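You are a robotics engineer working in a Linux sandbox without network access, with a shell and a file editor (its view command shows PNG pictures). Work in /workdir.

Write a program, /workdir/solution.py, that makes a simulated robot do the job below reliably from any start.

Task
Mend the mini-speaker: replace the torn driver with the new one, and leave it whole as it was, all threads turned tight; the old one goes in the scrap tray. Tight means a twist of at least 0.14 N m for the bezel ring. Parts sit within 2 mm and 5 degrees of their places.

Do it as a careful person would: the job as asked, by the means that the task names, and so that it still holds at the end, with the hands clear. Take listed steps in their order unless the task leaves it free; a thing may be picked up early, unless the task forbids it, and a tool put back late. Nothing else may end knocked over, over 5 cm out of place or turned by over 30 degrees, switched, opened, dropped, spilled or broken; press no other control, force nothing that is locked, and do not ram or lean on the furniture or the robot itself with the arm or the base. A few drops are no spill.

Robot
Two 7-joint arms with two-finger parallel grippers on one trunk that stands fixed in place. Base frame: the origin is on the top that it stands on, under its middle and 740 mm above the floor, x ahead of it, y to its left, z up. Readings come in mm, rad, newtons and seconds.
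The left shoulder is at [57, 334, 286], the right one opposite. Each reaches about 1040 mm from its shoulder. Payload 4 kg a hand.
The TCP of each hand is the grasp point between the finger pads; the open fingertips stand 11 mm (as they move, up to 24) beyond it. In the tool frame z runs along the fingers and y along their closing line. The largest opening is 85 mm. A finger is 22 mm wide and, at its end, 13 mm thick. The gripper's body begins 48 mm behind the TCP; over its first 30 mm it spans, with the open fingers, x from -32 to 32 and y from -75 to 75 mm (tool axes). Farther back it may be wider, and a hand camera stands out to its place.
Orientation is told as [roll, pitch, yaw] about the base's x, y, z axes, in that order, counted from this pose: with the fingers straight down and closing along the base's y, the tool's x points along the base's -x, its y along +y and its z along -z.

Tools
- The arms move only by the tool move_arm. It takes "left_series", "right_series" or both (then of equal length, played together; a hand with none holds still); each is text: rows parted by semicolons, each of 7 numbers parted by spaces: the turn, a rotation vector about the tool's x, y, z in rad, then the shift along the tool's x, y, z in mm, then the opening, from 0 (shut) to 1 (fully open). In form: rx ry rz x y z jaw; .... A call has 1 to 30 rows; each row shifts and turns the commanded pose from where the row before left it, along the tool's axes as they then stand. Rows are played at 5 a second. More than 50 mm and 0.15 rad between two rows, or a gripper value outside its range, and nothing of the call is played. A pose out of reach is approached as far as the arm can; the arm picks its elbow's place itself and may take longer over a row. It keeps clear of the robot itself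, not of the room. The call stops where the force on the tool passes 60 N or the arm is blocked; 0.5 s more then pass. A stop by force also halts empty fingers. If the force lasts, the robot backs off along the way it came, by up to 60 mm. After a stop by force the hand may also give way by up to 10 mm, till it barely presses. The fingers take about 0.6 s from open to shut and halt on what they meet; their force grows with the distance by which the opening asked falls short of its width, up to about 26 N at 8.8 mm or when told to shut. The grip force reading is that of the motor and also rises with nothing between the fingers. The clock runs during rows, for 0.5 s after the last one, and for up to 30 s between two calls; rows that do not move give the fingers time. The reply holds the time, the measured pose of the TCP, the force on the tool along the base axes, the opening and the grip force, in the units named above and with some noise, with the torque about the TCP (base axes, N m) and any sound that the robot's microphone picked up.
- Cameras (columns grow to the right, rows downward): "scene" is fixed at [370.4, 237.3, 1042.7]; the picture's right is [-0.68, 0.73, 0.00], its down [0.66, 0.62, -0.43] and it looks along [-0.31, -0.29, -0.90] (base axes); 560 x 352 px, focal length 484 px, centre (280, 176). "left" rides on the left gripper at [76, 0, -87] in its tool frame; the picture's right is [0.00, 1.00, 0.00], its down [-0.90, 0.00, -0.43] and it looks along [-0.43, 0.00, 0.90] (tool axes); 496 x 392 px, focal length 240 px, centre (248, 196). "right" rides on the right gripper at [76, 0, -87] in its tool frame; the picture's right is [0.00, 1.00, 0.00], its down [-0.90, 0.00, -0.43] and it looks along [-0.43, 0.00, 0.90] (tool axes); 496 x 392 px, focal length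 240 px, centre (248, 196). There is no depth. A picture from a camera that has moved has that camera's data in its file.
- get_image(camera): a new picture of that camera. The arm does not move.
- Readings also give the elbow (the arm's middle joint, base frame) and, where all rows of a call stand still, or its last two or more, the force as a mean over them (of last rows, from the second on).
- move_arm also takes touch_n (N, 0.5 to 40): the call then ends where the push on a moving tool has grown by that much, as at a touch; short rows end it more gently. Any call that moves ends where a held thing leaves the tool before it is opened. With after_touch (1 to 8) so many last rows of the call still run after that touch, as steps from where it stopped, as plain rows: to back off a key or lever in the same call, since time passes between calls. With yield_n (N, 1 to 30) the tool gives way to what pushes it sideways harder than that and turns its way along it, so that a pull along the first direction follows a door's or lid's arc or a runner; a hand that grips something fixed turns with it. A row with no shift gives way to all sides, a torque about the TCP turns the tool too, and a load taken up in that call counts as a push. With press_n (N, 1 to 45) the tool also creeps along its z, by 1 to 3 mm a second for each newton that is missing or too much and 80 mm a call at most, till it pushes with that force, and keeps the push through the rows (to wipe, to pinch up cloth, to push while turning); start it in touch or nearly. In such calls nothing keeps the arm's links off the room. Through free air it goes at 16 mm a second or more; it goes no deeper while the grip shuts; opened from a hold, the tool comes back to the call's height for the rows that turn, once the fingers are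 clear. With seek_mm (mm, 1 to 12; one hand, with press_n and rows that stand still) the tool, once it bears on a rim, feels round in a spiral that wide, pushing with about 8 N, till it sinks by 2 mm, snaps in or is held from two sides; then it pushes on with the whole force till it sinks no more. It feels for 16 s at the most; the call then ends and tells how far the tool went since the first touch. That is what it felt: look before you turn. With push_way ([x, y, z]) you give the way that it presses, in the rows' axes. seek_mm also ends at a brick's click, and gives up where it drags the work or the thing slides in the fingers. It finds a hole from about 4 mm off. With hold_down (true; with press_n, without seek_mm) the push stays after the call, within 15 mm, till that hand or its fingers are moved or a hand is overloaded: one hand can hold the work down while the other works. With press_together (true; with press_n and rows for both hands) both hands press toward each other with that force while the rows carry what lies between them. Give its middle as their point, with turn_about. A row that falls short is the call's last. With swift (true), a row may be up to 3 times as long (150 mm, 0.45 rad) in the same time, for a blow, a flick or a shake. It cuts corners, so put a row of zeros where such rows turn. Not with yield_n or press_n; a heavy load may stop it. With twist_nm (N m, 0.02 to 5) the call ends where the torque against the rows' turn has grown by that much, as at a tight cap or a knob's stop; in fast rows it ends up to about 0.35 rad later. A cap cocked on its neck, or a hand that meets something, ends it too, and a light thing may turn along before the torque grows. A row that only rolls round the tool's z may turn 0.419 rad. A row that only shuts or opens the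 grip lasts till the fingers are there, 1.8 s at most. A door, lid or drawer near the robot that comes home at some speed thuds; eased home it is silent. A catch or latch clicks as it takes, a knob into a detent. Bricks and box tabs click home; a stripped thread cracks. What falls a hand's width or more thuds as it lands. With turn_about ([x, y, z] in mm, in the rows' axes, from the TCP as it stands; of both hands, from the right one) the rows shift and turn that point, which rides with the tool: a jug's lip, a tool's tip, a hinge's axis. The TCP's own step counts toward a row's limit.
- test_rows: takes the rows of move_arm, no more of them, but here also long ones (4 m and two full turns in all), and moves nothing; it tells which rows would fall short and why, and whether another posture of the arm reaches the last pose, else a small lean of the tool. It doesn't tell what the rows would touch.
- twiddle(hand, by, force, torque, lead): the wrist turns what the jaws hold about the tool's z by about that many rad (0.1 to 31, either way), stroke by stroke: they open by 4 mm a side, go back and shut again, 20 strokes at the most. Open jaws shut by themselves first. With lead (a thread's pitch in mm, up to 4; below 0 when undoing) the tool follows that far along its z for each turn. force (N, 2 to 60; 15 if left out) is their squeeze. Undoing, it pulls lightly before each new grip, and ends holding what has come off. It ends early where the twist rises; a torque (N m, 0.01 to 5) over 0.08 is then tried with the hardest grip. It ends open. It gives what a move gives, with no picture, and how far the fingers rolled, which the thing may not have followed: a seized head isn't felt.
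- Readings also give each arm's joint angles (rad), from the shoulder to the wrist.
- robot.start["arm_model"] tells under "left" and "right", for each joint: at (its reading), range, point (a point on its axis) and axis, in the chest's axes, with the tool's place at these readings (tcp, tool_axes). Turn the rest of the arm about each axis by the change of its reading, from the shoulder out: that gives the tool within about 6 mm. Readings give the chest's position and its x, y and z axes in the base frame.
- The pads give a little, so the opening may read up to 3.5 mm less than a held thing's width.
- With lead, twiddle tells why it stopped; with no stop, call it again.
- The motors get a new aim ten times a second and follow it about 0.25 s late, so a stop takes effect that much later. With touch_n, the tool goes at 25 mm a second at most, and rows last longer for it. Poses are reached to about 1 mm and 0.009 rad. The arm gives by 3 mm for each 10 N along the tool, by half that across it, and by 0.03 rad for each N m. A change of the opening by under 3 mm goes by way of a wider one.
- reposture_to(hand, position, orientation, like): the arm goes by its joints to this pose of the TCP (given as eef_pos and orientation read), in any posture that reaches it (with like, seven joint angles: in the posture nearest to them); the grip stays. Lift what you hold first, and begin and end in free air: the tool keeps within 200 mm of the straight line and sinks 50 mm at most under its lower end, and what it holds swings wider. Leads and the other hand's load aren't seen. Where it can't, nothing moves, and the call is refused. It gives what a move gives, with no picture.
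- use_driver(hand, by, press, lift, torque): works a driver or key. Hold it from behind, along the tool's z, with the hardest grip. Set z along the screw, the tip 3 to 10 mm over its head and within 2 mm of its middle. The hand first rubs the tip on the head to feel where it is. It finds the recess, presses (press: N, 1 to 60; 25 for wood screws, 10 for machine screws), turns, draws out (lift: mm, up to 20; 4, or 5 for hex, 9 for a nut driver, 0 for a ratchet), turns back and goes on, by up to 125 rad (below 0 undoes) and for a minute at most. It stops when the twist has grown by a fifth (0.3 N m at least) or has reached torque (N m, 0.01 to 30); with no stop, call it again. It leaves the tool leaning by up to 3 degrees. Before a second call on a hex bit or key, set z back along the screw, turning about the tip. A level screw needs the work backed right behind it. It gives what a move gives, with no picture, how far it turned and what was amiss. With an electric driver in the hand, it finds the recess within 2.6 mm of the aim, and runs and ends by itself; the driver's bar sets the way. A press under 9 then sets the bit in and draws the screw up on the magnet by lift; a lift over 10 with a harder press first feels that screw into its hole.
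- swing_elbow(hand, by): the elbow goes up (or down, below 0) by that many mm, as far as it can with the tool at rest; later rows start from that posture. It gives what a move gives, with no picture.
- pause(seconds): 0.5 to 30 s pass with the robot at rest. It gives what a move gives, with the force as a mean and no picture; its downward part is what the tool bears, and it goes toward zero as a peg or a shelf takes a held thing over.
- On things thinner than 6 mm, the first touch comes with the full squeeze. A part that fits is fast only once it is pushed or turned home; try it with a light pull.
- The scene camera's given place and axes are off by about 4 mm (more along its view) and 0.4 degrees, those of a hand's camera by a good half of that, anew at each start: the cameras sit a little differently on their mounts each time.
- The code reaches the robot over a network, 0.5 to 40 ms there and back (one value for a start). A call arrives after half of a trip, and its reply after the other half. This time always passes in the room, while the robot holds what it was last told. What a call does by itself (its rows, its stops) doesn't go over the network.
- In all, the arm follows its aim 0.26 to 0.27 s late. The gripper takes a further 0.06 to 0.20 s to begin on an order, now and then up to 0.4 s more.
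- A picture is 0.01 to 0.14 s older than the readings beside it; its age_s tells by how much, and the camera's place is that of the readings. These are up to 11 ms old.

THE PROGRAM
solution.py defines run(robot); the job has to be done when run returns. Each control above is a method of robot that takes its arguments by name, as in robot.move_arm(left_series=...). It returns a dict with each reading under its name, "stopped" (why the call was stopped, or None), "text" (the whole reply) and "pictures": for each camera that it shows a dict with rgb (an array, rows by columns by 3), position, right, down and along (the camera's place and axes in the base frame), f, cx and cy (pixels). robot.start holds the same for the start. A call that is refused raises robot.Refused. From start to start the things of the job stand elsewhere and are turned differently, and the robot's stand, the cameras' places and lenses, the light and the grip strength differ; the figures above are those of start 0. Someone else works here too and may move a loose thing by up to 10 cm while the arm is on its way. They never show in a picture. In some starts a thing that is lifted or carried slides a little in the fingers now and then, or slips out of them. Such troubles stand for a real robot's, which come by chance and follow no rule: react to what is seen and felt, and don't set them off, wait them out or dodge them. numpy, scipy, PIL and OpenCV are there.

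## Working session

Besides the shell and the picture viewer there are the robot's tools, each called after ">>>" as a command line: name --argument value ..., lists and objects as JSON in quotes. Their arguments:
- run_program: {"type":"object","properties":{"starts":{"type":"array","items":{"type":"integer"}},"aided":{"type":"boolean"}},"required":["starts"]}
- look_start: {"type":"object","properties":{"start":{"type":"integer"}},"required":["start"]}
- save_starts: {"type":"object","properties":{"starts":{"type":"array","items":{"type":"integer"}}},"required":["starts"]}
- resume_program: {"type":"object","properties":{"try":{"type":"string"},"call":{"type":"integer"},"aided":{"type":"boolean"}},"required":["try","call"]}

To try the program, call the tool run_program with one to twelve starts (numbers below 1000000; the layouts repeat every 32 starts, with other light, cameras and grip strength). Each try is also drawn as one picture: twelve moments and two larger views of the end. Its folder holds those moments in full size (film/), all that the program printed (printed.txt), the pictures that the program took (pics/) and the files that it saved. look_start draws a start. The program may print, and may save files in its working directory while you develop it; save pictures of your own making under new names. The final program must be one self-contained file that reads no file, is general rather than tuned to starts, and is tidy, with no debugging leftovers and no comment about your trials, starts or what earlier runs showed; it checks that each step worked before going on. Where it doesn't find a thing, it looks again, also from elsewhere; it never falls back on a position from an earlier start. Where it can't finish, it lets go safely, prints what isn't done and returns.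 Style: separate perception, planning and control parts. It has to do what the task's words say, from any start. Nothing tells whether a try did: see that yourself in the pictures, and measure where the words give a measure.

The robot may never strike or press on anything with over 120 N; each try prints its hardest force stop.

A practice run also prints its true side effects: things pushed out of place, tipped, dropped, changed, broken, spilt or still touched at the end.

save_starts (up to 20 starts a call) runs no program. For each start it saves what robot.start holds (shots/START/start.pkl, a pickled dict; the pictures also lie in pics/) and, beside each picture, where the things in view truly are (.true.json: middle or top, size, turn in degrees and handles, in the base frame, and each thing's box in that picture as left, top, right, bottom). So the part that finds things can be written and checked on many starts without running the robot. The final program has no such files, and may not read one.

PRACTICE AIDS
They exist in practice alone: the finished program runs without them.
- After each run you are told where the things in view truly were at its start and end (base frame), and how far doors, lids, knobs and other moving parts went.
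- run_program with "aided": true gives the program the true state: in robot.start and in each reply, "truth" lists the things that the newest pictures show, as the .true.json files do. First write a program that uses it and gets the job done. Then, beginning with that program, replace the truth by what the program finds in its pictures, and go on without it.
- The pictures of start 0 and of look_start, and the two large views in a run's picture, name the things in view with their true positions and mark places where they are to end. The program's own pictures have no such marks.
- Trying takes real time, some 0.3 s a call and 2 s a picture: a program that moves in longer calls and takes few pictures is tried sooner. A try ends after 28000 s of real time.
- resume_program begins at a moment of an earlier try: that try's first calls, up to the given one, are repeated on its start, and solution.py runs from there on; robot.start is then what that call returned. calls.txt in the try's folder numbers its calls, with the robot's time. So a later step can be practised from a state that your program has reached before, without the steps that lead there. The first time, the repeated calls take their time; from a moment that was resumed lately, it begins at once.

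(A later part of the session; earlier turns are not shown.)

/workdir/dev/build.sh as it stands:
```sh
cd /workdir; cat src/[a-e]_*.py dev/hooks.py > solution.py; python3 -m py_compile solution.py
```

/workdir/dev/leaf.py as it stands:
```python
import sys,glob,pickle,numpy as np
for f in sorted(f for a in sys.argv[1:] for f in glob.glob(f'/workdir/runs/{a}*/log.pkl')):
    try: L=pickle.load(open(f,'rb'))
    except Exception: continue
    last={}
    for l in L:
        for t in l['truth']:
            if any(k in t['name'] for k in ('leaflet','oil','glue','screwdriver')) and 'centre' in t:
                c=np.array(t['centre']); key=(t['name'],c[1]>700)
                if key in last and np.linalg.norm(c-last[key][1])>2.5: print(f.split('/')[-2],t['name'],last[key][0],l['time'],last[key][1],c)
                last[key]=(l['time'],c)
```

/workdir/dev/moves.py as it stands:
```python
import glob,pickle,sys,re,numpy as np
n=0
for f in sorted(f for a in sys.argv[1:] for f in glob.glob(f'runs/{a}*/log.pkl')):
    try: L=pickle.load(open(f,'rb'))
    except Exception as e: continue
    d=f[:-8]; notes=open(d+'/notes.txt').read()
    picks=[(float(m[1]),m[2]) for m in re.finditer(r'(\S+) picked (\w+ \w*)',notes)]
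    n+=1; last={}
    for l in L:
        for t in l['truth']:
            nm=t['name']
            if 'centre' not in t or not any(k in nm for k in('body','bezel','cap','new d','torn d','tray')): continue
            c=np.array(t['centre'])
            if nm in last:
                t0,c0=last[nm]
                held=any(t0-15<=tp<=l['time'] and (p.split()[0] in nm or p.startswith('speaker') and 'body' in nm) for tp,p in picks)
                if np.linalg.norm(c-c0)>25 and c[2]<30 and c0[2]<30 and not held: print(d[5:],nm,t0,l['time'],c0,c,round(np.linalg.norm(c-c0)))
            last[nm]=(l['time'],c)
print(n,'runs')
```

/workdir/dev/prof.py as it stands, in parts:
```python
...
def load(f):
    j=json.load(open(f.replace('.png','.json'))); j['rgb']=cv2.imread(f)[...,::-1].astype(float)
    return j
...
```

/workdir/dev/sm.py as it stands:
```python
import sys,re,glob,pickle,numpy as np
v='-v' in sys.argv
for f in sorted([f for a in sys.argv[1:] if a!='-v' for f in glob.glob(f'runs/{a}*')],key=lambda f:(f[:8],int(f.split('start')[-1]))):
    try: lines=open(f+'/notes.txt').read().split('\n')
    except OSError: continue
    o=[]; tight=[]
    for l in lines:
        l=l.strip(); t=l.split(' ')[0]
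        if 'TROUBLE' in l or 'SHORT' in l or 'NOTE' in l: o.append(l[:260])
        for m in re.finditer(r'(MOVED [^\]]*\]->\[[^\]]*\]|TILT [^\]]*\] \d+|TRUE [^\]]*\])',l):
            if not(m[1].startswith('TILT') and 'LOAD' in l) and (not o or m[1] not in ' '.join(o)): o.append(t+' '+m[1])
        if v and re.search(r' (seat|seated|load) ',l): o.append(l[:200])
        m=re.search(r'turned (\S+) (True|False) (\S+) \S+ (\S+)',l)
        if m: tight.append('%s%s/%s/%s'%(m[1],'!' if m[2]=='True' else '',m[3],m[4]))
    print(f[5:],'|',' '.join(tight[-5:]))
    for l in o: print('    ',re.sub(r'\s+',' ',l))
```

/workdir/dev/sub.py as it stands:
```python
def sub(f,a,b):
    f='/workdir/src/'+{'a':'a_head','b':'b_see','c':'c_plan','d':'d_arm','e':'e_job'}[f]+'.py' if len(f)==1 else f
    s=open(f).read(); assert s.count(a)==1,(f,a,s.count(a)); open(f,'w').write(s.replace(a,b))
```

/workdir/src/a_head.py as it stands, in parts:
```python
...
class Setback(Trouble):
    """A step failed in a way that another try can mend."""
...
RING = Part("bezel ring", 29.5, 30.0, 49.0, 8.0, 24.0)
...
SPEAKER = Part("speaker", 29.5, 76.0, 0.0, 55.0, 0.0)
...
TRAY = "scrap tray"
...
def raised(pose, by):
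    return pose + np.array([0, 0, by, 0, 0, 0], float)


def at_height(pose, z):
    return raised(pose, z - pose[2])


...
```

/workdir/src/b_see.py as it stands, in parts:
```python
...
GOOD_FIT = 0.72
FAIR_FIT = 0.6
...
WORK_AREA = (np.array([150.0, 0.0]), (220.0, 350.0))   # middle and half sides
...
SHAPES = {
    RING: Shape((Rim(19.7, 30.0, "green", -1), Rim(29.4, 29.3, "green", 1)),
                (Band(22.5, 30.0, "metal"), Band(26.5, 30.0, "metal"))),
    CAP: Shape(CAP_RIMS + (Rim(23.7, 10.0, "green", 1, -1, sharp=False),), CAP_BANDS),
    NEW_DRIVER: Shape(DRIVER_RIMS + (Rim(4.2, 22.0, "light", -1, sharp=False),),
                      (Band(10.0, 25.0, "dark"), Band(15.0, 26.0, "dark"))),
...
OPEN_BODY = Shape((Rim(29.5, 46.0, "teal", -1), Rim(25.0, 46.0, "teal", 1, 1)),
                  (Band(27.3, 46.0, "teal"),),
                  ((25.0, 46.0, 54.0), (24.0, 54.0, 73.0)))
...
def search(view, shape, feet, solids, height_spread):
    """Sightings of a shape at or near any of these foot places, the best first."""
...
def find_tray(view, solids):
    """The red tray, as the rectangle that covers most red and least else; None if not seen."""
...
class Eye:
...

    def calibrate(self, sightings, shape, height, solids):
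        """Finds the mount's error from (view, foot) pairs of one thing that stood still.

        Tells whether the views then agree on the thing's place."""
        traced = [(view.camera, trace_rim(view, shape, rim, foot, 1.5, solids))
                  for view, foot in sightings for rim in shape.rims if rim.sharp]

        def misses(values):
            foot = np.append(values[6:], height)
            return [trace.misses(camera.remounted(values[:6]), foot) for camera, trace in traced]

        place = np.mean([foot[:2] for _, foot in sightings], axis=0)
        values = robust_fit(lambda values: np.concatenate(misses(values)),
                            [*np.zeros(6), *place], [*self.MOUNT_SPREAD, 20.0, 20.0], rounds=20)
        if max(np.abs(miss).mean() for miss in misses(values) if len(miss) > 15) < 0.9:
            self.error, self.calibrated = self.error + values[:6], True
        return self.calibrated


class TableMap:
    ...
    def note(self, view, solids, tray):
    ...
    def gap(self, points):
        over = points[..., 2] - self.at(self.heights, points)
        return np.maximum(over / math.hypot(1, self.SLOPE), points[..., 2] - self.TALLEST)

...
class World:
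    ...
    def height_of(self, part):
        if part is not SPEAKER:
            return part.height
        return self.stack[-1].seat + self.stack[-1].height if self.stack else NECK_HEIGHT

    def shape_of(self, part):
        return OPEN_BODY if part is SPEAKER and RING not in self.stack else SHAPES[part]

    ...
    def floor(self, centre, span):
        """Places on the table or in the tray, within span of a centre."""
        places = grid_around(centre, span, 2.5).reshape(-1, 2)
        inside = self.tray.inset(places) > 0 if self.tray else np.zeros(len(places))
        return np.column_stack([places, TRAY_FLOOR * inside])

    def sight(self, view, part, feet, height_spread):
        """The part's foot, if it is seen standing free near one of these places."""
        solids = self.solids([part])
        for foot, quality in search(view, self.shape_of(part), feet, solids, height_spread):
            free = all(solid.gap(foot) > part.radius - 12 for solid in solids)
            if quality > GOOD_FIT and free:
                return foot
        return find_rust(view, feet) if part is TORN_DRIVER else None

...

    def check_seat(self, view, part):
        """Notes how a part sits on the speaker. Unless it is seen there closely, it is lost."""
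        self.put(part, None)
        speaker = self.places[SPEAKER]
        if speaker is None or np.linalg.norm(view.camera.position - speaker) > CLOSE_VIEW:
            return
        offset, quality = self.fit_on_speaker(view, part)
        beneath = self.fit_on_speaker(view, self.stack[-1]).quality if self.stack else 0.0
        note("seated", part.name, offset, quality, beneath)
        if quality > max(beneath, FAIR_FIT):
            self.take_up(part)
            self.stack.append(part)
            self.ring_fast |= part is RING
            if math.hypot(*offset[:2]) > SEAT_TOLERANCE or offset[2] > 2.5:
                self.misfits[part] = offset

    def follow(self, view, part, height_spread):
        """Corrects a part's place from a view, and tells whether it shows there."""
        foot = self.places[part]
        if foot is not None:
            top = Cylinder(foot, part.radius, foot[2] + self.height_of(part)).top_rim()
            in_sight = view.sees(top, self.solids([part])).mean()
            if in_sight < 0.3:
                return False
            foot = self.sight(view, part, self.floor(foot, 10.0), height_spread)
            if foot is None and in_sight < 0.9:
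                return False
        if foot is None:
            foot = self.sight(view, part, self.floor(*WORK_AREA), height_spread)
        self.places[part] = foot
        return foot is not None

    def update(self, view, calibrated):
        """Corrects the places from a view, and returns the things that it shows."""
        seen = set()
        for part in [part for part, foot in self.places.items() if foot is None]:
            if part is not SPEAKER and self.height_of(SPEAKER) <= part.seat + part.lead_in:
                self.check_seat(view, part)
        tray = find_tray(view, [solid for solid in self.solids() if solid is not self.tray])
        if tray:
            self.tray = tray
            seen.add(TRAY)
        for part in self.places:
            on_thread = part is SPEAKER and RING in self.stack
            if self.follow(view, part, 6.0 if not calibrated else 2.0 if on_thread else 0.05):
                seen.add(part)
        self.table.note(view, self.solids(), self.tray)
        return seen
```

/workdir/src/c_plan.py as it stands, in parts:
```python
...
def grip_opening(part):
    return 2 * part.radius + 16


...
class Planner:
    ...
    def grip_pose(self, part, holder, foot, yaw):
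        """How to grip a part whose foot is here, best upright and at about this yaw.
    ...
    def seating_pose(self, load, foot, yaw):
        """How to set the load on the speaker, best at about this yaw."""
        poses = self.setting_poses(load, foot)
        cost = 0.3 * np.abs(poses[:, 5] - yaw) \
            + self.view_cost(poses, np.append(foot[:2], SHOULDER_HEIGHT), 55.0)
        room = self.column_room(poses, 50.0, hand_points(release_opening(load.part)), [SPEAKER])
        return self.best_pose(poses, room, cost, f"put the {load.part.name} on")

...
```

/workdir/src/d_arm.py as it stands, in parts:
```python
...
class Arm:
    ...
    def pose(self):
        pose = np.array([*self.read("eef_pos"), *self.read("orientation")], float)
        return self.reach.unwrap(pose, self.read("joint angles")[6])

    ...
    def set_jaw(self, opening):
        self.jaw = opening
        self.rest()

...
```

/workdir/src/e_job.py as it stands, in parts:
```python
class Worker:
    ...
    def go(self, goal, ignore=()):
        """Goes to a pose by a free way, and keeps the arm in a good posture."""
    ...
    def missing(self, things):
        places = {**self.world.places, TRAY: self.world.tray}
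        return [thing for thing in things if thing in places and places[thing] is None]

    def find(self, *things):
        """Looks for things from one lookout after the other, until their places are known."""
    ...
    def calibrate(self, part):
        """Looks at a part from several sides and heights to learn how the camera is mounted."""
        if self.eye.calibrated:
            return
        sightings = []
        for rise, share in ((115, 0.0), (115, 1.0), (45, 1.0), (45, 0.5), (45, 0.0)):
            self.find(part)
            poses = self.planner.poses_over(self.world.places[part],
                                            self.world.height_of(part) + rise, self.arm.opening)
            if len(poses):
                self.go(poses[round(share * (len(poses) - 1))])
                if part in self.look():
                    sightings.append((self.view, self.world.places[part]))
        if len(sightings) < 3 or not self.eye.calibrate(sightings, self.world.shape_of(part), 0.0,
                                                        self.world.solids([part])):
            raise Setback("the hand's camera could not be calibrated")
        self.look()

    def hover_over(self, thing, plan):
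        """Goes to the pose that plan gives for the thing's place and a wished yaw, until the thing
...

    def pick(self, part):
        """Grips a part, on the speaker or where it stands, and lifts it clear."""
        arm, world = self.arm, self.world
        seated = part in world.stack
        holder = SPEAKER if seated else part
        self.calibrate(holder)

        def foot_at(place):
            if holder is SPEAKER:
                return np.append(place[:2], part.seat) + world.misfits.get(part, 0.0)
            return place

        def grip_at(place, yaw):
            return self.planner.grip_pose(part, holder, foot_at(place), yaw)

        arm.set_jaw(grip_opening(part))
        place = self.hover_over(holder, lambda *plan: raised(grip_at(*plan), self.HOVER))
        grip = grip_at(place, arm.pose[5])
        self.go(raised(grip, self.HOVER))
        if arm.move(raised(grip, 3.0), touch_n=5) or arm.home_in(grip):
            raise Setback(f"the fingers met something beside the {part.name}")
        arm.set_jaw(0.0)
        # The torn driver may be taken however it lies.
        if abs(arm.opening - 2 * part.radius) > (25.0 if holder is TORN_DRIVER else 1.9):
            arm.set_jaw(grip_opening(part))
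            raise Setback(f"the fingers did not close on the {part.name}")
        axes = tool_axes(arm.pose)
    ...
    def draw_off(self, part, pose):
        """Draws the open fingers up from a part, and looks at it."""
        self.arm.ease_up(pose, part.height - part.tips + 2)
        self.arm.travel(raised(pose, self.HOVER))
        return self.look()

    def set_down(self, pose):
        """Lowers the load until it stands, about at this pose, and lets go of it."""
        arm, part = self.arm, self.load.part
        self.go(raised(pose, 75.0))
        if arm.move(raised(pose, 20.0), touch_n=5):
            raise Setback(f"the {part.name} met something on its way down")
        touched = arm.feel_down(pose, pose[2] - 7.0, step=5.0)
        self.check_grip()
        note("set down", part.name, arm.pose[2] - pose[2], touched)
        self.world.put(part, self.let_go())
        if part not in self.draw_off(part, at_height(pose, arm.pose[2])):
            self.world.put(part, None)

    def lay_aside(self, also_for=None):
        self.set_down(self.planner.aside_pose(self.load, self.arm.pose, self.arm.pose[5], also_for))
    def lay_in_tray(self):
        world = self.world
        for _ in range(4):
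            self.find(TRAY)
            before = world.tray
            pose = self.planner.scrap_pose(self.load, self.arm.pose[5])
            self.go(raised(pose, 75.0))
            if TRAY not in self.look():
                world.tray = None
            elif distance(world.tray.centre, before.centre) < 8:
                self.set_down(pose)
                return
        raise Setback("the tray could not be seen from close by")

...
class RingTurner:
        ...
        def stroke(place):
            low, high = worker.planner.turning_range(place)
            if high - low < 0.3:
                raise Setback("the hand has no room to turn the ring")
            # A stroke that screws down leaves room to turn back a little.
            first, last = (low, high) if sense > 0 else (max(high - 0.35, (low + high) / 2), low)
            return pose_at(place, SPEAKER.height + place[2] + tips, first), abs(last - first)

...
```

```bash
cd /workdir/dev && cat > ed50.py <<'EOF'
from sub import sub
sub('b','''    def sight(self, view, part, feet, height_spread):
        """The part's foot, if it is seen standing free near one of these places."""
        solids = self.solids([part])
        for foot, quality in search(view, self.shape_of(part), feet, solids, height_spread):
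            free = all(solid.gap(foot) > part.radius - 12 for solid in solids)
            if quality > GOOD_FIT and free:
                return foot
''','''    def sight(self, view, part, feet, height_spread, least_fit):
        """The part's foot, if it is seen standing free near one of these places."""
        solids = self.solids([part])
        for foot, quality in search(view, self.shape_of(part), feet, solids, height_spread):
            free = all(solid.gap(foot) > part.radius - 12 for solid in solids)
            if quality > least_fit and free:
                return foot
''')
sub('b','''            foot = self.sight(view, part, self.floor(foot, 10.0), height_spread)
''','''            foot = self.sight(view, part, self.floor(foot, 10.0), height_spread, FAIR_FIT)
''')
sub('b','''            foot = self.sight(view, part, self.floor(*WORK_AREA), height_spread)
''','''            foot = self.sight(view, part, self.floor(*WORK_AREA), height_spread, GOOD_FIT)
''')
sub('b','''        seen = set()
        for part in [part for part, foot in self.places.items() if foot is None]:
            if part is not SPEAKER and self.height_of(SPEAKER) <= part.seat + part.lead_in:
                self.check_seat(view, part)
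        tray = find_tray(view, [solid for solid in self.solids() if solid is not self.tray])
        if tray:
            self.tray = tray
            seen.add(TRAY)
        for part in self.places:
            on_thread''','''        seen = set()
        tray = find_tray(view, [solid for solid in self.solids() if solid is not self.tray])
        if tray:
            self.tray = tray
            seen.add(TRAY)
        for part in sorted(self.places, key=lambda part: part is not SPEAKER):
            if self.may_have_fallen_in(part):
                self.check_seat(view, part)
                if part in self.stack or self.places[SPEAKER] is None:
                    continue
            on_thread''')
sub('b','''    def check_seat(self, view, part):''','''    def may_have_fallen_in(self, part):
        """Whether a part is lost whose seat on the speaker was free."""
        lost = part is not SPEAKER and self.places[part] is None
        return lost and self.height_of(SPEAKER) <= part.seat + part.lead_in

    def check_seat(self, view, part):''')
sub('e','''        self.draw_off(part, at_height(pose, arm.pose[2]))
        self.find(SPEAKER)
        world.check_seat(self.view, part)
''','''        if SPEAKER not in self.draw_off(part, at_height(pose, arm.pose[2])):
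            self.hover_over(SPEAKER, partial(self.pose_over_grip, part))
        world.check_seat(self.view, part)
''')
sub('e','''    def pick(self, part):
        """Grips a part, on the speaker or where it stands, and lifts it clear."""
        arm, world = self.arm, self.world
        seated = part in world.stack
        holder = SPEAKER if seated else part
        self.calibrate(holder)

        def foot_at(place):
            if holder is SPEAKER:
                return np.append(place[:2], part.seat) + world.misfits.get(part, 0.0)
            return place

        def grip_at(place, yaw):
            return self.planner.grip_pose(part, holder, foot_at(place), yaw)

        arm.set_jaw(grip_opening(part))
        place = self.hover_over(holder, lambda *plan: raised(grip_at(*plan), self.HOVER))
        grip = grip_at(place, arm.pose[5])
''','''    def pose_over_grip(self, part, yaw):
        return raised(self.planner.grip_pose(part, yaw), self.HOVER)

    def pick(self, part):
        """Grips a part, on the speaker or where it stands, and lifts it clear."""
        arm, world = self.arm, self.world
        seated, holder = part in world.stack, world.holder_of(part)
        self.calibrate(holder)
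        arm.set_jaw(grip_opening(part))
        self.hover_over(holder, partial(self.pose_over_grip, part))
        grip = self.planner.grip_pose(part, arm.pose[5])
''')
EOF
grep -n "hover_over\|grip_pose\|foot_at" ../src/*.py
```

```text
../src/c_plan.py:178:    def grip_pose(self, part, holder, foot, yaw):
../src/e_job.py:139:    def hover_over(self, thing, plan):
../src/e_job.py:164:        def foot_at(place):
../src/e_job.py:170:            return self.planner.grip_pose(part, holder, foot_at(place), yaw)
../src/e_job.py:173:        place = self.hover_over(holder, lambda *plan: raised(grip_at(*plan), self.HOVER))
../src/e_job.py:184:        foot = (foot_at(place) - arm.pose[:3]) @ axes
../src/e_job.py:262:        place = self.hover_over(SPEAKER, lambda *plan: raised(pose_over(*plan), rise))
../src/e_job.py:382:        place = worker.hover_over(SPEAKER,
```

```bash
cd /workdir/dev && cp -r ../src ../src_bak048 && cat >> ed50.py <<'EOF'
sub('e','''        foot = (foot_at(place) - arm.pose[:3]) @ axes
''','''        foot = (world.foot_of(part) - arm.pose[:3]) @ axes
''')
sub('b','''    def shape_of(self, part):''','''    def holder_of(self, part):
        """The thing on the table that a part is found by: the speaker, or the part itself."""
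        return SPEAKER if part in self.stack else part

    def seat_of(self, part):
        return np.append(self.places[SPEAKER][:2], part.seat)

    def foot_of(self, part):
        if self.holder_of(part) is SPEAKER:
            return self.seat_of(part) + self.misfits.get(part, 0.0)
        return self.places[part]

    def shape_of(self, part):''')
sub('b','''        seat = np.append(self.places[SPEAKER][:2], part.seat)
        shape, solids''','''        seat = self.seat_of(part)
        shape, solids''')
sub('c','''    def grip_pose(self, part, holder, foot, yaw):
        """How to grip a part whose foot is here, best upright and at about this yaw.

        Its holder is the speaker, or the part itself if it stands loose.
        Fingers that lean take the part nearer to their lower corners."""
''','''    def grip_pose(self, part, yaw):
        """How to grip a part, best upright and at about this yaw.

        Fingers that lean take the part nearer to their lower corners."""
        holder, foot = self.world.holder_of(part), self.world.foot_of(part)
''')
sub('c','''    def seating_pose(self, load, foot, yaw):
        """How to set the load on the speaker, best at about this yaw."""
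''','''    def seating_pose(self, load, yaw):
        """How to set the load on the speaker, best at about this yaw."""
        foot = self.world.seat_of(load.part)
''')
sub('e','''        """Goes to the pose that plan gives for the thing's place and a wished yaw, until the thing
        is seen to be there. Where it is not seen, the next look is from another side."""''',
'''        """Goes to the pose over a thing that plan gives for a wished yaw, until the thing is seen
        to be there. Where it is not seen, the next look is from another side."""''')
sub('e','''            self.go(plan(place, yaw))
''','''            self.go(plan(yaw))
''')
sub('e','''                return self.world.places[thing]
        raise Setback(f"the {thing.name} could not be seen from close by")''','''                return
        raise Setback(f"the {thing.name} could not be seen from close by")''')
sub('e','''
        def pose_over(place, yaw):
            return self.planner.seating_pose(self.load, np.append(place[:2], part.seat), yaw)

        rise = 75.0 if part is RING else 55.0
        place = self.hover_over(SPEAKER, lambda *plan: raised(pose_over(*plan), rise))
        pose = pose_over(place, arm.pose[5])
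''','''        rise = 75.0 if part is RING else 55.0
        self.hover_over(SPEAKER, lambda yaw: raised(self.planner.seating_pose(self.load, yaw), rise))
        pose = self.planner.seating_pose(self.load, arm.pose[5])
''')
sub('e','''        def stroke(place):
            low, high''','''        def stroke():
            place = worker.world.places[SPEAKER]
            low, high''')
sub('e','''        place = worker.hover_over(SPEAKER,
                                  lambda place, _: raised(stroke(place)[0], 18.0 - place[2]))
        line, room = stroke(place)
''','''        worker.hover_over(SPEAKER, lambda _: at_height(stroke()[0], SPEAKER.height + tips + 18.0))
        line, room = stroke()
''')
sub('e','''        note("ring", place, room)
''','''        note("ring", line[:3], room)
''')
sub('e','''            source = SPEAKER if part in self.world.stack else part
''','''            source = self.world.holder_of(part)
''')
EOF
python3 ed50.py && cd .. && sh dev/build.sh && diff -u src_bak048/e_job.py src/e_job.py | head -150
```

```text
--- src_bak048/e_job.py	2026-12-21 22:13:33.654078578 +0000
+++ src/e_job.py	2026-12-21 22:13:33.697823447 +0000
@@ -137,41 +137,34 @@
         self.look()
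 
     def hover_over(self, thing, plan):
-        """Goes to the pose that plan gives for the thing's place and a wished yaw, until the thing
-        is seen to be there. Where it is not seen, the next look is from another side."""
+        """Goes to the pose over a thing that plan gives for a wished yaw, until the thing is seen
+        to be there. Where it is not seen, the next look is from another side."""
         arm, yaw = self.arm, self.arm.pose[5]
         for _ in range(4):
             self.find(thing)
             place = self.world.places[thing]
-            self.go(plan(place, yaw))
+            self.go(plan(yaw))
             yaw = arm.pose[5]
             if thing not in self.look():
                 self.world.places[thing] = None
                 yaw += arm.reach.side * (1.5 if arm.reach.winding(arm.pose) < 3.5 else -3.0)
             elif distance(self.world.places[thing], place) < 6:
-                return self.world.places[thing]
+                return
         raise Setback(f"the {thing.name} could not be seen from close by")
 
     # ----- picking
 
+    def pose_over_grip(self, part, yaw):
+        return raised(self.planner.grip_pose(part, yaw), self.HOVER)
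+
     def pick(self, part):
         """Grips a part, on the speaker or where it stands, and lifts it clear."""
         arm, world = self.arm, self.world
-        seated = part in world.stack
-        holder = SPEAKER if seated else part
+        seated, holder = part in world.stack, world.holder_of(part)
         self.calibrate(holder)
-
-        def foot_at(place):
-            if holder is SPEAKER:
-                return np.append(place[:2], part.seat) + world.misfits.get(part, 0.0)
-            return place
-
-        def grip_at(place, yaw):
-            return self.planner.grip_pose(part, holder, foot_at(place), yaw)
-
         arm.set_jaw(grip_opening(part))
-        place = self.hover_over(holder, lambda *plan: raised(grip_at(*plan), self.HOVER))
-        grip = grip_at(place, arm.pose[5])
+        self.hover_over(holder, partial(self.pose_over_grip, part))
+        grip = self.planner.grip_pose(part, arm.pose[5])
         self.go(raised(grip, self.HOVER))
         if arm.move(raised(grip, 3.0), touch_n=5) or arm.home_in(grip):
             raise Setback(f"the fingers met something beside the {part.name}")
@@ -181,7 +174,7 @@
             arm.set_jaw(grip_opening(part))
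             raise Setback(f"the fingers did not close on the {part.name}")
         axes = tool_axes(arm.pose)
-        foot = (foot_at(place) - arm.pose[:3]) @ axes
+        foot = (world.foot_of(part) - arm.pose[:3]) @ axes
         self.load = Load(part, foot * [1, 0, 1], axes[2] * [1, 0, 1], arm.opening)
         clear = max(part.lead_in * seated + 4.0, 6.0)
         if not (seated and part is RING):
@@ -254,13 +247,9 @@
         """Lowers the load into its seat on the speaker. Until it sits, it counts as a misfit."""
         arm, world, part = self.arm, self.world, self.load.part
         world.misfits[part] = np.zeros(3)
-
-        def pose_over(place, yaw):
-            return self.planner.seating_pose(self.load, np.append(place[:2], part.seat), yaw)
-
         rise = 75.0 if part is RING else 55.0
-        place = self.hover_over(SPEAKER, lambda *plan: raised(pose_over(*plan), rise))
-        pose = pose_over(place, arm.pose[5])
+        self.hover_over(SPEAKER, lambda yaw: raised(self.planner.seating_pose(self.load, yaw), rise))
+        pose = self.planner.seating_pose(self.load, arm.pose[5])
         self.go(raised(pose, part.lead_in + 16), [SPEAKER])
         touched = (arm.feel_down(pose, pose[2] + part.lead_in + 2)
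                    or arm.home_in(raised(pose, part.lead_in + 2))
@@ -280,8 +269,8 @@
             raise Setback(f"the {part.name} does not go into its seat")
         self.let_go()
         world.stack.append(part)
-        self.draw_off(part, at_height(pose, arm.pose[2]))
-        self.find(SPEAKER)
+        if SPEAKER not in self.draw_off(part, at_height(pose, arm.pose[2])):
+            self.hover_over(SPEAKER, partial(self.pose_over_grip, part))
         world.check_seat(self.view, part)
         if part not in world.stack or part in world.misfits:
             raise Setback(f"the {part.name} does not sit right")
@@ -369,7 +358,8 @@
             worker.make_room(1.0)
         arm = self.arm
 
-        def stroke(place):
+        def stroke():
+            place = worker.world.places[SPEAKER]
             low, high = worker.planner.turning_range(place)
             if high - low < 0.3:
                 raise Setback("the hand has no room to turn the ring")
@@ -379,15 +369,14 @@
 
         if arm.jaw != TURNING_OPENING:
             arm.set_jaw(TURNING_OPENING)
-        place = worker.hover_over(SPEAKER,
-                                  lambda place, _: raised(stroke(place)[0], 18.0 - place[2]))
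-        line, room = stroke(place)
+        worker.hover_over(SPEAKER, lambda _: at_height(stroke()[0], SPEAKER.height + tips + 18.0))
+        line, room = stroke()
         worker.go(raised(line, 15.0), [SPEAKER])
         if not (arm.feel_down(line, line[2] + 4.0, 6.0) or arm.home_in(raised(line, 3.5))
                 or arm.feel_down(line, line[2] - 6.0)):
             raise Setback("the fingertips do not find the ring")
         self.gauge()
-        note("ring", place, room)
+        note("ring", line[:3], room)
         return room
 
     def gauge(self):
@@ -540,7 +529,7 @@
         worker = self.worker
         if not worker.load:
             worker.find(part)
-            source = SPEAKER if part in self.world.stack else part
+            source = self.world.holder_of(part)
             if not worker.choose_hand(source, target or source):
                 worker.choose_hand(source)
                 worker.pick(part)
```

```bash
cd /workdir/dev && cat > ed51.py <<'EOF'
from sub import sub
sub('b','''    def shape_of(self, part):
        return OPEN_BODY if part is SPEAKER and RING not in self.stack else SHAPES[part]
''','''    def is_lost(self, part):
        return part in self.places and self.places[part] is None

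    def shapes_of(self, part):
        """How a thing may look, the likeliest first."""
        if part is not SPEAKER:
            return [SHAPES[part]]
        shapes = [SHAPES[part], OPEN_BODY] if RING in self.stack else [OPEN_BODY, SHAPES[part]]
        return shapes if RING in self.misfits or self.is_lost(RING) else shapes[:1]
''')
sub('b','''        for foot, quality in search(view, self.shape_of(part), feet, solids, height_spread):
            free = all(solid.gap(foot) > part.radius - 12 for solid in solids)
            if quality > least_fit and free:
                return foot
''','''        for shape in self.shapes_of(part):
            for foot, quality in search(view, shape, feet, solids, height_spread):
                free = all(solid.gap(foot) > part.radius - 12 for solid in solids)
                if quality > least_fit and free:
                    return foot
''')
sub('b','''        lost = part is not SPEAKER and self.places[part] is None
        return lost and self.height_of(SPEAKER) <= part.seat + part.lead_in
''','''        seat_is_free = self.height_of(SPEAKER) <= part.seat + part.lead_in
        return part is not SPEAKER and self.is_lost(part) and seat_is_free
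''')
sub('b','''                if part in self.stack or self.places[SPEAKER] is None:
''','''                if part in self.stack or self.is_lost(SPEAKER):
''')
sub('e','''        places = {**self.world.places, TRAY: self.world.tray}
        return [thing for thing in things if thing in places and places[thing] is None]
''','''        world = self.world
        return [thing for thing in things
                if (world.tray is None if thing is TRAY else world.is_lost(thing))]
''')
sub('e','''        if len(sightings) < 3 or not self.eye.calibrate(sightings, self.world.shape_of(part), 0.0,
                                                        self.world.solids([part])):
''','''        shape, solids = self.world.shapes_of(part)[0], self.world.solids([part])
        if len(sightings) < 3 or not self.eye.calibrate(sightings, shape, solids):
''')
sub('b','''    def calibrate(self, sightings, shape, height, solids):
        """Finds the mount's error from (view, foot) pairs of one thing that stood still.
''','''    def calibrate(self, sightings, shape, solids):
        """Finds the mount's error from (view, foot) pairs of one thing that stood on the table.
''')
sub('b','''            foot = np.append(values[6:], height)
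''','''            foot = np.append(values[6:], 0.0)
''')
sub('e','''        rise = 75.0 if part is RING else 55.0
        self.hover_over(SPEAKER, lambda yaw: raised(self.planner.seating_pose(self.load, yaw), rise))
        pose = self.planner.seating_pose(self.load, arm.pose[5])
''','''        seating_pose = partial(self.planner.seating_pose, self.load)
        rise = 75.0 if part is RING else 55.0
        self.hover_over(SPEAKER, lambda yaw: raised(seating_pose(yaw), rise))
        pose = seating_pose(arm.pose[5])
''')
EOF
python3 ed51.py && cd .. && sh dev/build.sh && grep -n "shape_of" src/*.py dev/*.py | head; cat dev/rep.py | head -60
```

```text
dev/e23.py:16:        sh=w.shape_of(p); ss=S.search(v,sh,fl,solids,2. if p is S.SPEAKER and sh is not S.OPEN_BODY else .05)
dev/ed50.py:5:        for foot, quality in search(view, self.shape_of(part), feet, solids, height_spread):
dev/ed50.py:12:        for foot, quality in search(view, self.shape_of(part), feet, solids, height_spread):
dev/ed50.py:89:sub('b','''    def shape_of(self, part):''','''    def holder_of(self, part):
dev/ed50.py:101:    def shape_of(self, part):''')
dev/ed51.py:2:sub('b','''    def shape_of(self, part):
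dev/ed51.py:14:sub('b','''        for foot, quality in search(view, self.shape_of(part), feet, solids, height_spread):
dev/ed51.py:38:sub('e','''        if len(sightings) < 3 or not self.eye.calibrate(sightings, self.world.shape_of(part), 0.0,
from vis import *
def rebuild(run,upto=None):
    L=pickle.load(open(f'/workdir/runs/{run}/log.pkl','rb')); n=int(run.split('start')[1])%32
    st=pickle.load(open(f'/workdir/shots/{n}/start.pkl','rb'))
    P={p.name:p for p in (S.RING,S.CAP,S.NEW_DRIVER,S.TORN_DRIVER,S.SPEAKER)}
    w=S.World()
    for l in L[:upto]:
        eye=S.Eye(st,l['hand']); eye.in_tool=S.Camera(*l['in_tool']); eye.error=l['error']
        ld=l['load'] and S.Load(P[l['load'][0]],*l['load'][1:])
        v=eye.view(l['pic'],l['opening'],ld)
        w.stack=[P[k] for k in l['stack']]; w.places={P[k]:x for k,x in l['after'].items()}
        t=S.find_tray(v,[s for s in w.solids() if s is not w.tray])
        if t: w.tray=t
        w.table.note(v,w.solids(),w.tray)
    hand=l['hand']; side=1 if hand=='left' else -1
    o=S.Reach(st,'left' if side<0 else 'right'); pose=S.pose_at((420,-300*side),420,0)
    w.idle_arm=[S.Rod(o.shoulder,o.shoulder+[50,0,417],65.),S.Rod(pose[:3]+[0,0,80],pose[:3]+[0,0,310],95.)]
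    return w,S.Planner(S.Reach(st,hand),w),L,st,v
def mapimg(w,scale=4):
    t=w.table; im=np.zeros((*t.bare.shape,3),'uint8'); im[t.bare]=(60,140,60); h=np.clip(t.heights,0,275); im[h>0]=np.stack([h*0+40,h*.8,h*0+200],-1)[h>0]
    pts=np.dstack([t.places,np.ones(t.bare.shape)])
    for s in w.solids(): im[s.gap(pts)<0]=(230,230,230)
    return cv2.resize(im[::-1,::-1],None,fx=scale,fy=scale,interpolation=0)
if __name__=='__main__':
    w,pl,L,st,v=rebuild('041_start20',30)
    cv2.imwrite('/workdir/dev/m1.png',mapimg(w))
    part=S.CAP; foot=w.places[part]
    for lean in (0,.17,-.17,.34,-.34,.5,-.5):
        poses=np.array([S.pose_at(foot,foot[2]+part.tips+11*abs(lean),y,pitch=lean) for y in pl.reach.yaws(foot)])
        poses[:,:3]-=S.tip_length(48)*S.tool_axes(poses)[...,2]
        pts=S.hand_points(S.grip_opening(part))
        r=pl.column_room(poses,60,pts,[part]); k=r.argmax(); p=poses[k]
        cloud=pts@S.tool_axes(p).T+p[:3]
        print(lean,round(p[5],2),round(r[k],1),[(type(s).__name__,round(s.gap(cloud).min())) for s in w.obstacles([part]) if s.gap(cloud).min()<25],round(pl.reach.spare(p)))
```

>>> run_program --starts '[111,112,113,114,115,116,117,118,119,120,121,122]' --aided true

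```text
start 111: the program ran to its end; ended at 534 s after 442 calls; force stops 0; side effects: none; picture: runs/049_start111/film.png
truly, at the start (base frame, mm): mini-speaker body middle [21.0, -133.0, 27.0], turned -55.0 degrees; new driver middle [207.0, -151.0, 14.0], turned 166.0 degrees; mesh cap middle [21.0, -133.0, 68.0], turned -55.0 degrees; bezel ring middle [21.0, -133.0, 61.0], turned -55.0 degrees; torn driver middle [21.0, -133.0, 53.0], turned -55.0 degrees; can scrap top [120.0, 110.0, 4.0], turned -90.0 degrees; lid middle [550.0, -480.0, 153.0], turned -70.0 degrees; penetrating oil can middle [550.0, -480.0, 81.0], turned -70.0 degrees; leaflet middle [376.0, -189.0, 133.0], turned -91.0 degrees
truly, at the end (base frame, mm): mini-speaker body middle [19.0, -151.0, 27.0], turned -44.0 degrees; new driver middle [19.0, -151.0, 53.0], turned 180.0 degrees; mesh cap middle [19.0, -150.0, 68.0], turned -39.0 degrees; bezel ring middle [19.0, -151.0, 61.0], turned 8.0 degrees; torn driver middle [117.0, 108.0, 18.0], turned -90.0 degrees; can scrap top [120.0, 110.0, 4.0], turned -90.0 degrees; scrap tray middle [120.0, 110.0, 14.0], turned -90.0 degrees; lid middle [550.0, -480.0, 153.0], turned -70.0 degrees; leaflet middle [376.0, -189.0, 133.0], turned -91.0 degrees; penetrating oil can middle [550.0, -480.0, 81.0], turned -70.0 degrees

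start 112: the program ran to its end; ended at 609 s after 541 calls; force stops 0; side effects: none; picture: runs/049_start112/film.png
truly, at the start (base frame, mm): mini-speaker body middle [91.0, -180.0, 27.0], turned -43.0 degrees; new driver middle [203.0, -153.0, 14.0], turned 168.0 degrees; mesh cap middle [91.0, -180.0, 68.0], turned -43.0 degrees; bezel ring middle [91.0, -180.0, 61.0], turned -43.0 degrees; can scrap top [120.0, 110.0, 4.0], turned -90.0 degrees; lid middle [550.0, -480.0, 153.0], turned -70.0 degrees; penetrating oil can middle [550.0, -480.0, 81.0], turned -70.0 degrees; leaflet middle [403.0, -131.0, 133.0], turned -89.0 degrees
truly, at the end (base frame, mm): mini-speaker body middle [110.0, -182.0, 27.0], turned -43.0 degrees; new driver middle [110.0, -182.0, 53.0], turned 163.0 degrees; mesh cap middle [110.0, -183.0, 68.0], turned -43.0 degrees; bezel ring middle [110.0, -182.0, 61.0], turned 4.0 degrees; torn driver middle [122.0, 107.0, 18.0], turned -49.0 degrees; can scrap top [120.0, 110.0, 4.0], turned -90.0 degrees; leaflet middle [403.0, -131.0, 133.0], turned -89.0 degrees; scrap tray middle [120.0, 110.0, 14.0], turned -90.0 degrees; lid middle [550.0, -480.0, 153.0], turned -70.0 degrees; penetrating oil can middle [550.0, -480.0, 81.0], turned -70.0 degrees

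start 113: the program ran to its end; ended at 510 s after 443 calls; force stops 0; side effects: none; picture: runs/049_start113/film.png
truly, at the start (base frame, mm): mini-speaker body middle [14.0, -137.0, 27.0], turned -117.0 degrees; new driver middle [210.0, -251.0, 14.0], turned -60.0 degrees; mesh cap middle [14.0, -137.0, 68.0], turned -117.0 degrees; bezel ring middle [14.0, -137.0, 61.0], turned -117.0 degrees; torn driver middle [14.0, -137.0, 53.0], turned -117.0 degrees; can scrap top [138.0, -104.0, 4.0], turned 0.0 degrees; lid middle [550.0, -480.0, 153.0], turned -70.0 degrees; penetrating oil can middle [550.0, -480.0, 81.0], turned -70.0 degrees; leaflet middle [415.0, 0.0, 133.0], turned -91.0 degrees; scrap tray middle [138.0, -104.0, 14.0], turned 0.0 degrees
truly, at the end (base frame, mm): mini-speaker body middle [30.0, -129.0, 27.0], turned -111.0 degrees; new driver middle [30.0, -129.0, 53.0], turned -68.0 degrees; mesh cap middle [30.0, -129.0, 68.0], turned -68.0 degrees; bezel ring middle [30.0, -129.0, 61.0], turned 11.0 degrees; torn driver middle [136.0, -104.0, 18.0], turned -87.0 degrees; can scrap top [138.0, -104.0, 4.0], turned 0.0 degrees; scrap tray middle [138.0, -104.0, 14.0], turned 0.0 degrees; lid middle [550.0, -480.0, 153.0], turned -70.0 degrees; leaflet middle [415.0, 0.0, 133.0], turned -91.0 degrees; penetrating oil can middle [550.0, -480.0, 81.0], turned -70.0 degrees
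truly, parts that move: way bar (green end pushed in: it drives in; red: o slides from -5 (shut) to 5 (open) mm: 5 at the start, 5 to 5 on the way, 5 at the end

start 114: the program ran to its end; ended at 512 s after 448 calls; force stops 0; side effects: none; picture: runs/049_start114/film.png
truly, at the start (base frame, mm): mini-speaker body middle [91.0, -70.0, 27.0], turned -94.0 degrees; new driver middle [42.0, -217.0, 14.0], turned -85.0 degrees; mesh cap middle [91.0, -70.0, 68.0], turned -94.0 degrees; bezel ring middle [91.0, -70.0, 61.0], turned -94.0 degrees; torn driver middle [91.0, -70.0, 53.0], turned -94.0 degrees; can scrap top [120.0, 160.0, 4.0], turned -90.0 degrees; lid middle [550.0, -430.0, 153.0], turned -70.0 degrees; leaflet middle [400.0, 6.0, 133.0], turned -90.0 degrees; penetrating oil can middle [550.0, -430.0, 81.0], turned -70.0 degrees
truly, at the end (base frame, mm): mini-speaker body middle [113.0, -76.0, 27.0], turned -86.0 degrees; new driver middle [114.0, -76.0, 53.0], turned 62.0 degrees; mesh cap middle [114.0, -76.0, 68.0], turned -115.0 degrees; bezel ring middle [113.0, -76.0, 61.0], turned -25.0 degrees; torn driver middle [121.0, 149.0, 18.0], turned -47.0 degrees; can scrap top [120.0, 160.0, 4.0], turned -90.0 degrees; scrap tray middle [120.0, 160.0, 14.0], turned -90.0 degrees; leaflet middle [400.0, 6.0, 133.0], turned -90.0 degrees; lid middle [550.0, -430.0, 153.0], turned -70.0 degrees; penetrating oil can middle [550.0, -430.0, 81.0], turned -70.0 degrees

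start 115: the program ran to its end; ended at 508 s after 432 calls; force stops 0; side effects: none; picture: runs/049_start115/film.png
truly, at the start (base frame, mm): mini-speaker body middle [12.0, -126.0, 27.0], turned -77.0 degrees; new driver middle [248.0, -244.0, 14.0], turned 71.0 degrees; mesh cap middle [12.0, -126.0, 68.0], turned -77.0 degrees; bezel ring middle [12.0, -126.0, 61.0], turned -77.0 degrees; can scrap top [120.0, 110.0, 4.0], turned -90.0 degrees; lid middle [550.0, -480.0, 153.0], turned -70.0 degrees; leaflet middle [373.0, 39.0, 133.0], turned -73.0 degrees; penetrating oil can middle [550.0, -480.0, 81.0], turned -70.0 degrees
truly, at the end (base frame, mm): mini-speaker body middle [19.0, -138.0, 27.0], turned -83.0 degrees; new driver middle [18.0, -138.0, 53.0], turned 84.0 degrees; mesh cap middle [19.0, -138.0, 68.0], turned -82.0 degrees; bezel ring middle [19.0, -138.0, 61.0], turned -1.0 degrees; torn driver middle [122.0, 109.0, 18.0], turned -86.0 degrees; can scrap top [120.0, 110.0, 4.0], turned -90.0 degrees; scrap tray middle [120.0, 110.0, 14.0], turned -90.0 degrees; lid middle [550.0, -480.0, 153.0], turned -70.0 degrees; leaflet middle [373.0, 39.0, 133.0], turned -73.0 degrees; penetrating oil can middle [550.0, -480.0, 81.0], turned -70.0 degrees

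start 116: the program ran to its end; ended at 609 s after 552 calls; force stops 0; side effects: none; picture: runs/049_start116/film.png
truly, at the start (base frame, mm): mini-speaker body middle [6.0, 189.0, 27.0], turned -78.0 degrees; new driver middle [222.0, -86.0, 14.0], turned 116.0 degrees; mesh cap middle [6.0, 189.0, 68.0], turned -78.0 degrees; bezel ring middle [6.0, 189.0, 61.0], turned -78.0 degrees; torn driver middle [6.0, 189.0, 53.0], turned -78.0 degrees; can scrap top [182.0, 121.0, 4.0], turned -38.0 degrees; leaflet middle [453.0, 133.0, 133.0], turned -80.0 degrees; cross screwdriver middle [250.0, 569.0, 101.0], turned -90.0 degrees; electric cross screwdriver middle [249.0, 652.0, 159.0], turned -90.0 degrees; glue bottle middle [550.0, 520.0, 88.0], turned -90.0 degrees; scrap tray middle [182.0, 121.0, 14.0], turned -38.0 degrees; lid middle [550.0, -280.0, 153.0], turned -70.0 degrees; penetrating oil can middle [550.0, -280.0, 81.0], turned -70.0 degrees
truly, at the end (base frame, mm): mini-speaker body middle [5.0, 205.0, 27.0], turned -80.0 degrees; new driver middle [5.0, 204.0, 53.0], turned 111.0 degrees; mesh cap middle [5.0, 204.0, 68.0], turned -70.0 degrees; bezel ring middle [5.0, 205.0, 61.0], turned 17.0 degrees; torn driver middle [183.0, 122.0, 18.0], turned -56.0 degrees; can scrap top [182.0, 121.0, 4.0], turned -38.0 degrees; scrap tray middle [182.0, 121.0, 14.0], turned -38.0 degrees; leaflet middle [453.0, 133.0, 133.0], turned -80.0 degrees; cross screwdriver middle [250.0, 569.0, 101.0], turned -90.0 degrees; glue bottle middle [550.0, 520.0, 88.0], turned -90.0 degrees

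start 117: the program ran to its end; ended at 517 s after 449 calls; force stops 0; side effects: none; picture: runs/049_start117/film.png
truly, at the start (base frame, mm): mini-speaker body middle [205.0, -164.0, 27.0], turned -49.0 degrees; new driver middle [21.0, -218.0, 14.0], turned 81.0 degrees; mesh cap middle [205.0, -164.0, 68.0], turned -49.0 degrees; bezel ring middle [205.0, -164.0, 61.0], turned -49.0 degrees; torn driver middle [205.0, -164.0, 53.0], turned -49.0 degrees; can scrap top [120.0, 110.0, 4.0], turned -90.0 degrees; lid middle [550.0, -480.0, 153.0], turned -70.0 degrees; penetrating oil can middle [550.0, -480.0, 81.0], turned -70.0 degrees; leaflet middle [428.0, -89.0, 133.0], turned -107.0 degrees
truly, at the end (base frame, mm): mini-speaker body middle [208.0, -172.0, 27.0], turned -49.0 degrees; new driver middle [208.0, -171.0, 53.0], turned 99.0 degrees; mesh cap middle [208.0, -171.0, 68.0], turned -50.0 degrees; bezel ring middle [208.0, -172.0, 61.0], turned -26.0 degrees; torn driver middle [120.0, 107.0, 18.0], turned -57.0 degrees; can scrap top [120.0, 110.0, 4.0], turned -90.0 degrees; leaflet middle [428.0, -89.0, 133.0], turned -107.0 degrees; lid middle [550.0, -480.0, 153.0], turned -70.0 degrees; scrap tray middle [120.0, 110.0, 14.0], turned -90.0 degrees; penetrating oil can middle [550.0, -480.0, 81.0], turned -70.0 degrees

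start 118: the program ran to its end; ended at 550 s after 470 calls; force stops 0; side effects: none; picture: runs/049_start118/film.png
truly, at the start (base frame, mm): mini-speaker body middle [100.0, 11.0, 27.0], turned 13.0 degrees; new driver middle [82.0, 175.0, 14.0], turned 26.0 degrees; mesh cap middle [100.0, 11.0, 68.0], turned 13.0 degrees; bezel ring middle [100.0, 11.0, 61.0], turned 13.0 degrees; torn driver middle [100.0, 11.0, 53.0], turned 13.0 degrees; can scrap top [30.0, -160.0, 4.0], turned 90.0 degrees
truly, at the end (base frame, mm): mini-speaker body middle [129.0, 19.0, 27.0], turned 12.0 degrees; new driver middle [128.0, 18.0, 53.0], turned -10.0 degrees; mesh cap middle [128.0, 18.0, 68.0], turned 171.0 degrees; bezel ring middle [129.0, 19.0, 61.0], turned 131.0 degrees; torn driver middle [29.0, -144.0, 18.0], turned 37.0 degrees; can scrap top [30.0, -160.0, 4.0], turned 90.0 degrees; scrap tray middle [30.0, -160.0, 14.0], turned 90.0 degrees; leaflet middle [-257.0, 59.0, 133.0], turned 106.0 degrees

start 119: the program ran to its end; ended at 514 s after 433 calls; force stops 0; side effects: none; picture: runs/049_start119/film.png
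truly, at the start (base frame, mm): mini-speaker body middle [113.0, -10.0, 27.0], turned -87.0 degrees; new driver middle [123.0, -87.0, 14.0], turned 88.0 degrees; mesh cap middle [113.0, -10.0, 68.0], turned -87.0 degrees; bezel ring middle [113.0, -10.0, 61.0], turned -87.0 degrees; can scrap top [162.0, 137.0, 4.0], turned 116.0 degrees; lid middle [550.0, -280.0, 153.0], turned -70.0 degrees; leaflet middle [413.0, 214.0, 133.0], turned -83.0 degrees; penetrating oil can middle [550.0, -280.0, 81.0], turned -70.0 degrees; scrap tray middle [162.0, 137.0, 14.0], turned 116.0 degrees; glue bottle middle [550.0, 520.0, 88.0], turned -90.0 degrees
truly, at the end (base frame, mm): mini-speaker body middle [136.0, -13.0, 27.0], turned -88.0 degrees; new driver middle [135.0, -13.0, 53.0], turned -173.0 degrees; mesh cap middle [135.0, -14.0, 68.0], turned -108.0 degrees; bezel ring middle [136.0, -13.0, 61.0], turned 16.0 degrees; torn driver middle [157.0, 131.0, 18.0], turned -87.0 degrees; can scrap top [162.0, 137.0, 4.0], turned 116.0 degrees; scrap tray middle [162.0, 137.0, 14.0], turned 116.0 degrees; lid middle [550.0, -280.0, 153.0], turned -70.0 degrees; penetrating oil can middle [550.0, -280.0, 81.0], turned -70.0 degrees; leaflet middle [413.0, 214.0, 133.0], turned -83.0 degrees

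start 120: the program ran to its end; ended at 592 s after 515 calls; force stops 0; side effects: none; picture: runs/049_start120/film.png
truly, at the start (base frame, mm): mini-speaker body middle [33.0, 123.0, 27.0], turned 89.0 degrees; new driver middle [114.0, 133.0, 14.0], turned 84.0 degrees; mesh cap middle [33.0, 123.0, 68.0], turned 89.0 degrees; bezel ring middle [33.0, 123.0, 61.0], turned 89.0 degrees; torn driver middle [33.0, 123.0, 53.0], turned 89.0 degrees; can scrap top [30.0, -160.0, 4.0], turned 90.0 degrees
truly, at the end (base frame, mm): mini-speaker body middle [26.0, 145.0, 27.0], turned 85.0 degrees; new driver middle [26.0, 145.0, 53.0], turned 64.0 degrees; mesh cap middle [26.0, 144.0, 68.0], turned 154.0 degrees; bezel ring middle [26.0, 145.0, 61.0], turned -151.0 degrees; torn driver middle [28.0, -150.0, 18.0], turned 82.0 degrees; can scrap top [30.0, -160.0, 4.0], turned 90.0 degrees; leaflet middle [-254.0, 102.0, 133.0], turned 75.0 degrees; scrap tray middle [30.0, -160.0, 14.0], turned 90.0 degrees

start 121: the program ran to its end; ended at 559 s after 475 calls; force stops 0; side effects: none; picture: runs/049_start121/film.png
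truly, at the start (base frame, mm): mini-speaker body middle [86.0, 85.0, 27.0], turned 57.0 degrees; new driver middle [11.0, 210.0, 14.0], turned -167.0 degrees; mesh cap middle [86.0, 85.0, 68.0], turned 57.0 degrees; bezel ring middle [86.0, 85.0, 61.0], turned 57.0 degrees; torn driver middle [86.0, 85.0, 53.0], turned 57.0 degrees; can scrap top [30.0, -160.0, 4.0], turned 90.0 degrees
truly, at the end (base frame, mm): mini-speaker body middle [80.0, 97.0, 27.0], turned 46.0 degrees; new driver middle [80.0, 96.0, 53.0], turned 132.0 degrees; mesh cap middle [80.0, 96.0, 68.0], turned 16.0 degrees; bezel ring middle [80.0, 97.0, 61.0], turned 121.0 degrees; torn driver middle [30.0, -153.0, 18.0], turned -9.0 degrees; can scrap top [30.0, -160.0, 4.0], turned 90.0 degrees; leaflet middle [-211.0, 48.0, 133.0], turned 99.0 degrees; scrap tray middle [30.0, -160.0, 14.0], turned 90.0 degrees

start 122: the program ran to its end; ended at 548 s after 467 calls; force stops 0; side effects: none; picture: runs/049_start122/film.png
truly, at the start (base frame, mm): mini-speaker body middle [35.0, -138.0, 27.0], turned -45.0 degrees; mesh cap middle [35.0, -138.0, 68.0], turned -45.0 degrees; bezel ring middle [35.0, -138.0, 61.0], turned -45.0 degrees; can scrap top [70.0, 160.0, 4.0], turned -90.0 degrees; lid middle [500.0, -430.0, 153.0], turned -70.0 degrees; penetrating oil can middle [500.0, -430.0, 81.0], turned -70.0 degrees; leaflet middle [359.0, -95.0, 133.0], turned -93.0 degrees
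truly, at the end (base frame, mm): mini-speaker body middle [19.0, -165.0, 27.0], turned -41.0 degrees; new driver middle [19.0, -165.0, 53.0], turned -48.0 degrees; mesh cap middle [18.0, -166.0, 68.0], turned -48.0 degrees; bezel ring middle [19.0, -165.0, 61.0], turned 67.0 degrees; torn driver middle [74.0, 153.0, 18.0], turned -68.0 degrees; can scrap top [70.0, 160.0, 4.0], turned -90.0 degrees; lid middle [500.0, -430.0, 153.0], turned -70.0 degrees; leaflet middle [359.0, -95.0, 133.0], turned -93.0 degrees; scrap tray middle [70.0, 160.0, 14.0], turned -90.0 degrees; penetrating oil can middle [500.0, -430.0, 81.0], turned -70.0 degrees
```

```bash
cd /workdir; python3 dev/sm.py 049 | grep -v -e TRUE -e "MOVED mini" -e "end th"; python3 dev/moves.py 049; python3 dev/leaf.py 049
```

```text
049_start111 | -2.22!/-0.03/0.91 -0.02!/0.00/0.91 0.17!/0.00/0.91 0.07/-0.17/0.91 -0.01!/0.04/0.91
     524.4 NOTE holds 0.17 0.01 True 0.91
049_start112 | -1.27/0.05/2.01 -1.19!/0.02/0.82 -0.02!/0.04/0.80 -0.00!/0.03/0.84 -0.00!/0.00/0.84
     599.3 NOTE holds 0.00 0.00 True 0.84
049_start113 | -3.48/-0.04/3.25 -1.07!/0.06/2.20 -0.08/0.01/2.13 0.01!/0.02/2.15 -0.01!/0.05/2.11
     503.0 NOTE holds 0.01 0.01 True 2.11
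049_start114 | -0.34/-0.01/3.23 -2.19!/0.01/1.06 -0.01!/-0.01/1.06 0.01!/-0.09/1.06 -0.01!/-0.02/1.06
     504.8 NOTE holds 0.01 0.01 True 1.06
049_start115 | -0.86/0.03/3.05 -1.64!/-0.02/1.43 -0.01!/0.01/1.43 0.00!/0.06/1.43 -0.01!/0.04/1.43
     499.2 NOTE holds 0.00 0.01 True 1.43
049_start116 | -1.79/0.03/3.14 -1.47!/0.02/1.69 -0.03!/0.02/1.69 0.01!/0.03/1.71 -0.00!/0.06/1.69
     598.4 NOTE holds 0.01 0.00 True 1.69
049_start117 | -0.34/-0.02/2.60 -2.22!/-0.02/0.40 -0.01!/-0.06/0.40 0.00!/-0.05/0.40 -0.00!/-0.01/0.40
     508.7 NOTE holds 0.00 0.00 True 0.40
049_start118 | -0.35/0.02/3.02 -0.71!/0.01/2.30 -0.25!/0.02/2.08 0.01!/0.00/2.09 -0.00!/0.05/2.08
     311.4 TROUBLE the fingers did not close on the new driver ['run', 'run', 'work', 'bring', 'pick']
     315.3 MOVED new driver [ 82. 175. 14.]->[140. 204. 14.]
     543.4 NOTE holds 0.01 0.00 True 2.08
049_start119 | -0.34/0.03/2.72 -0.67!/-0.02/2.06 -0.26!/0.02/1.80 0.00!/-0.04/1.82 -0.00!/0.02/1.80
     508.2 NOTE holds 0.00 0.00 True 1.80
049_start120 | -0.20/0.05/2.20 -0.07!/0.00/2.13 -0.01!/0.01/2.13 0.01!/0.01/2.15 -0.01!/0.01/2.15
     541.0 NOTE holds 0.00 0.20 False 2.20
     584.4 NOTE holds 0.01 0.01 True 2.15
049_start121 | -0.20/-0.01/2.32 -1.03!/0.03/1.29 -0.01!/0.02/1.29 0.00!/-0.01/1.31 -0.01!/0.02/1.31
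     268.9 MOVED new driver [ 11. 210. 14.]->[ 29. 140. 14.]
     503.6 NOTE holds 0.01 0.20 False 2.32
     551.7 NOTE holds 0.00 0.01 True 1.31
049_start122 | -0.71!/-0.03/2.06 -0.21!/0.02/1.87 0.18!/0.02/1.88 -0.00/-0.02/1.88 -0.00!/0.01/1.88
     537.8 NOTE holds 0.18 0.00 True 1.88
049_start113 mini-speaker body 152.9 192.3 [  13. -139.   27.] [  33. -121.   27.] 27
049_start118 new driver 302.6 315.3 [ 82. 175.  14.] [140. 204.  14.] 65
049_start121 new driver 257.4 268.9 [ 11. 210.  14.] [ 29. 140.  14.] 72
12 runs
```

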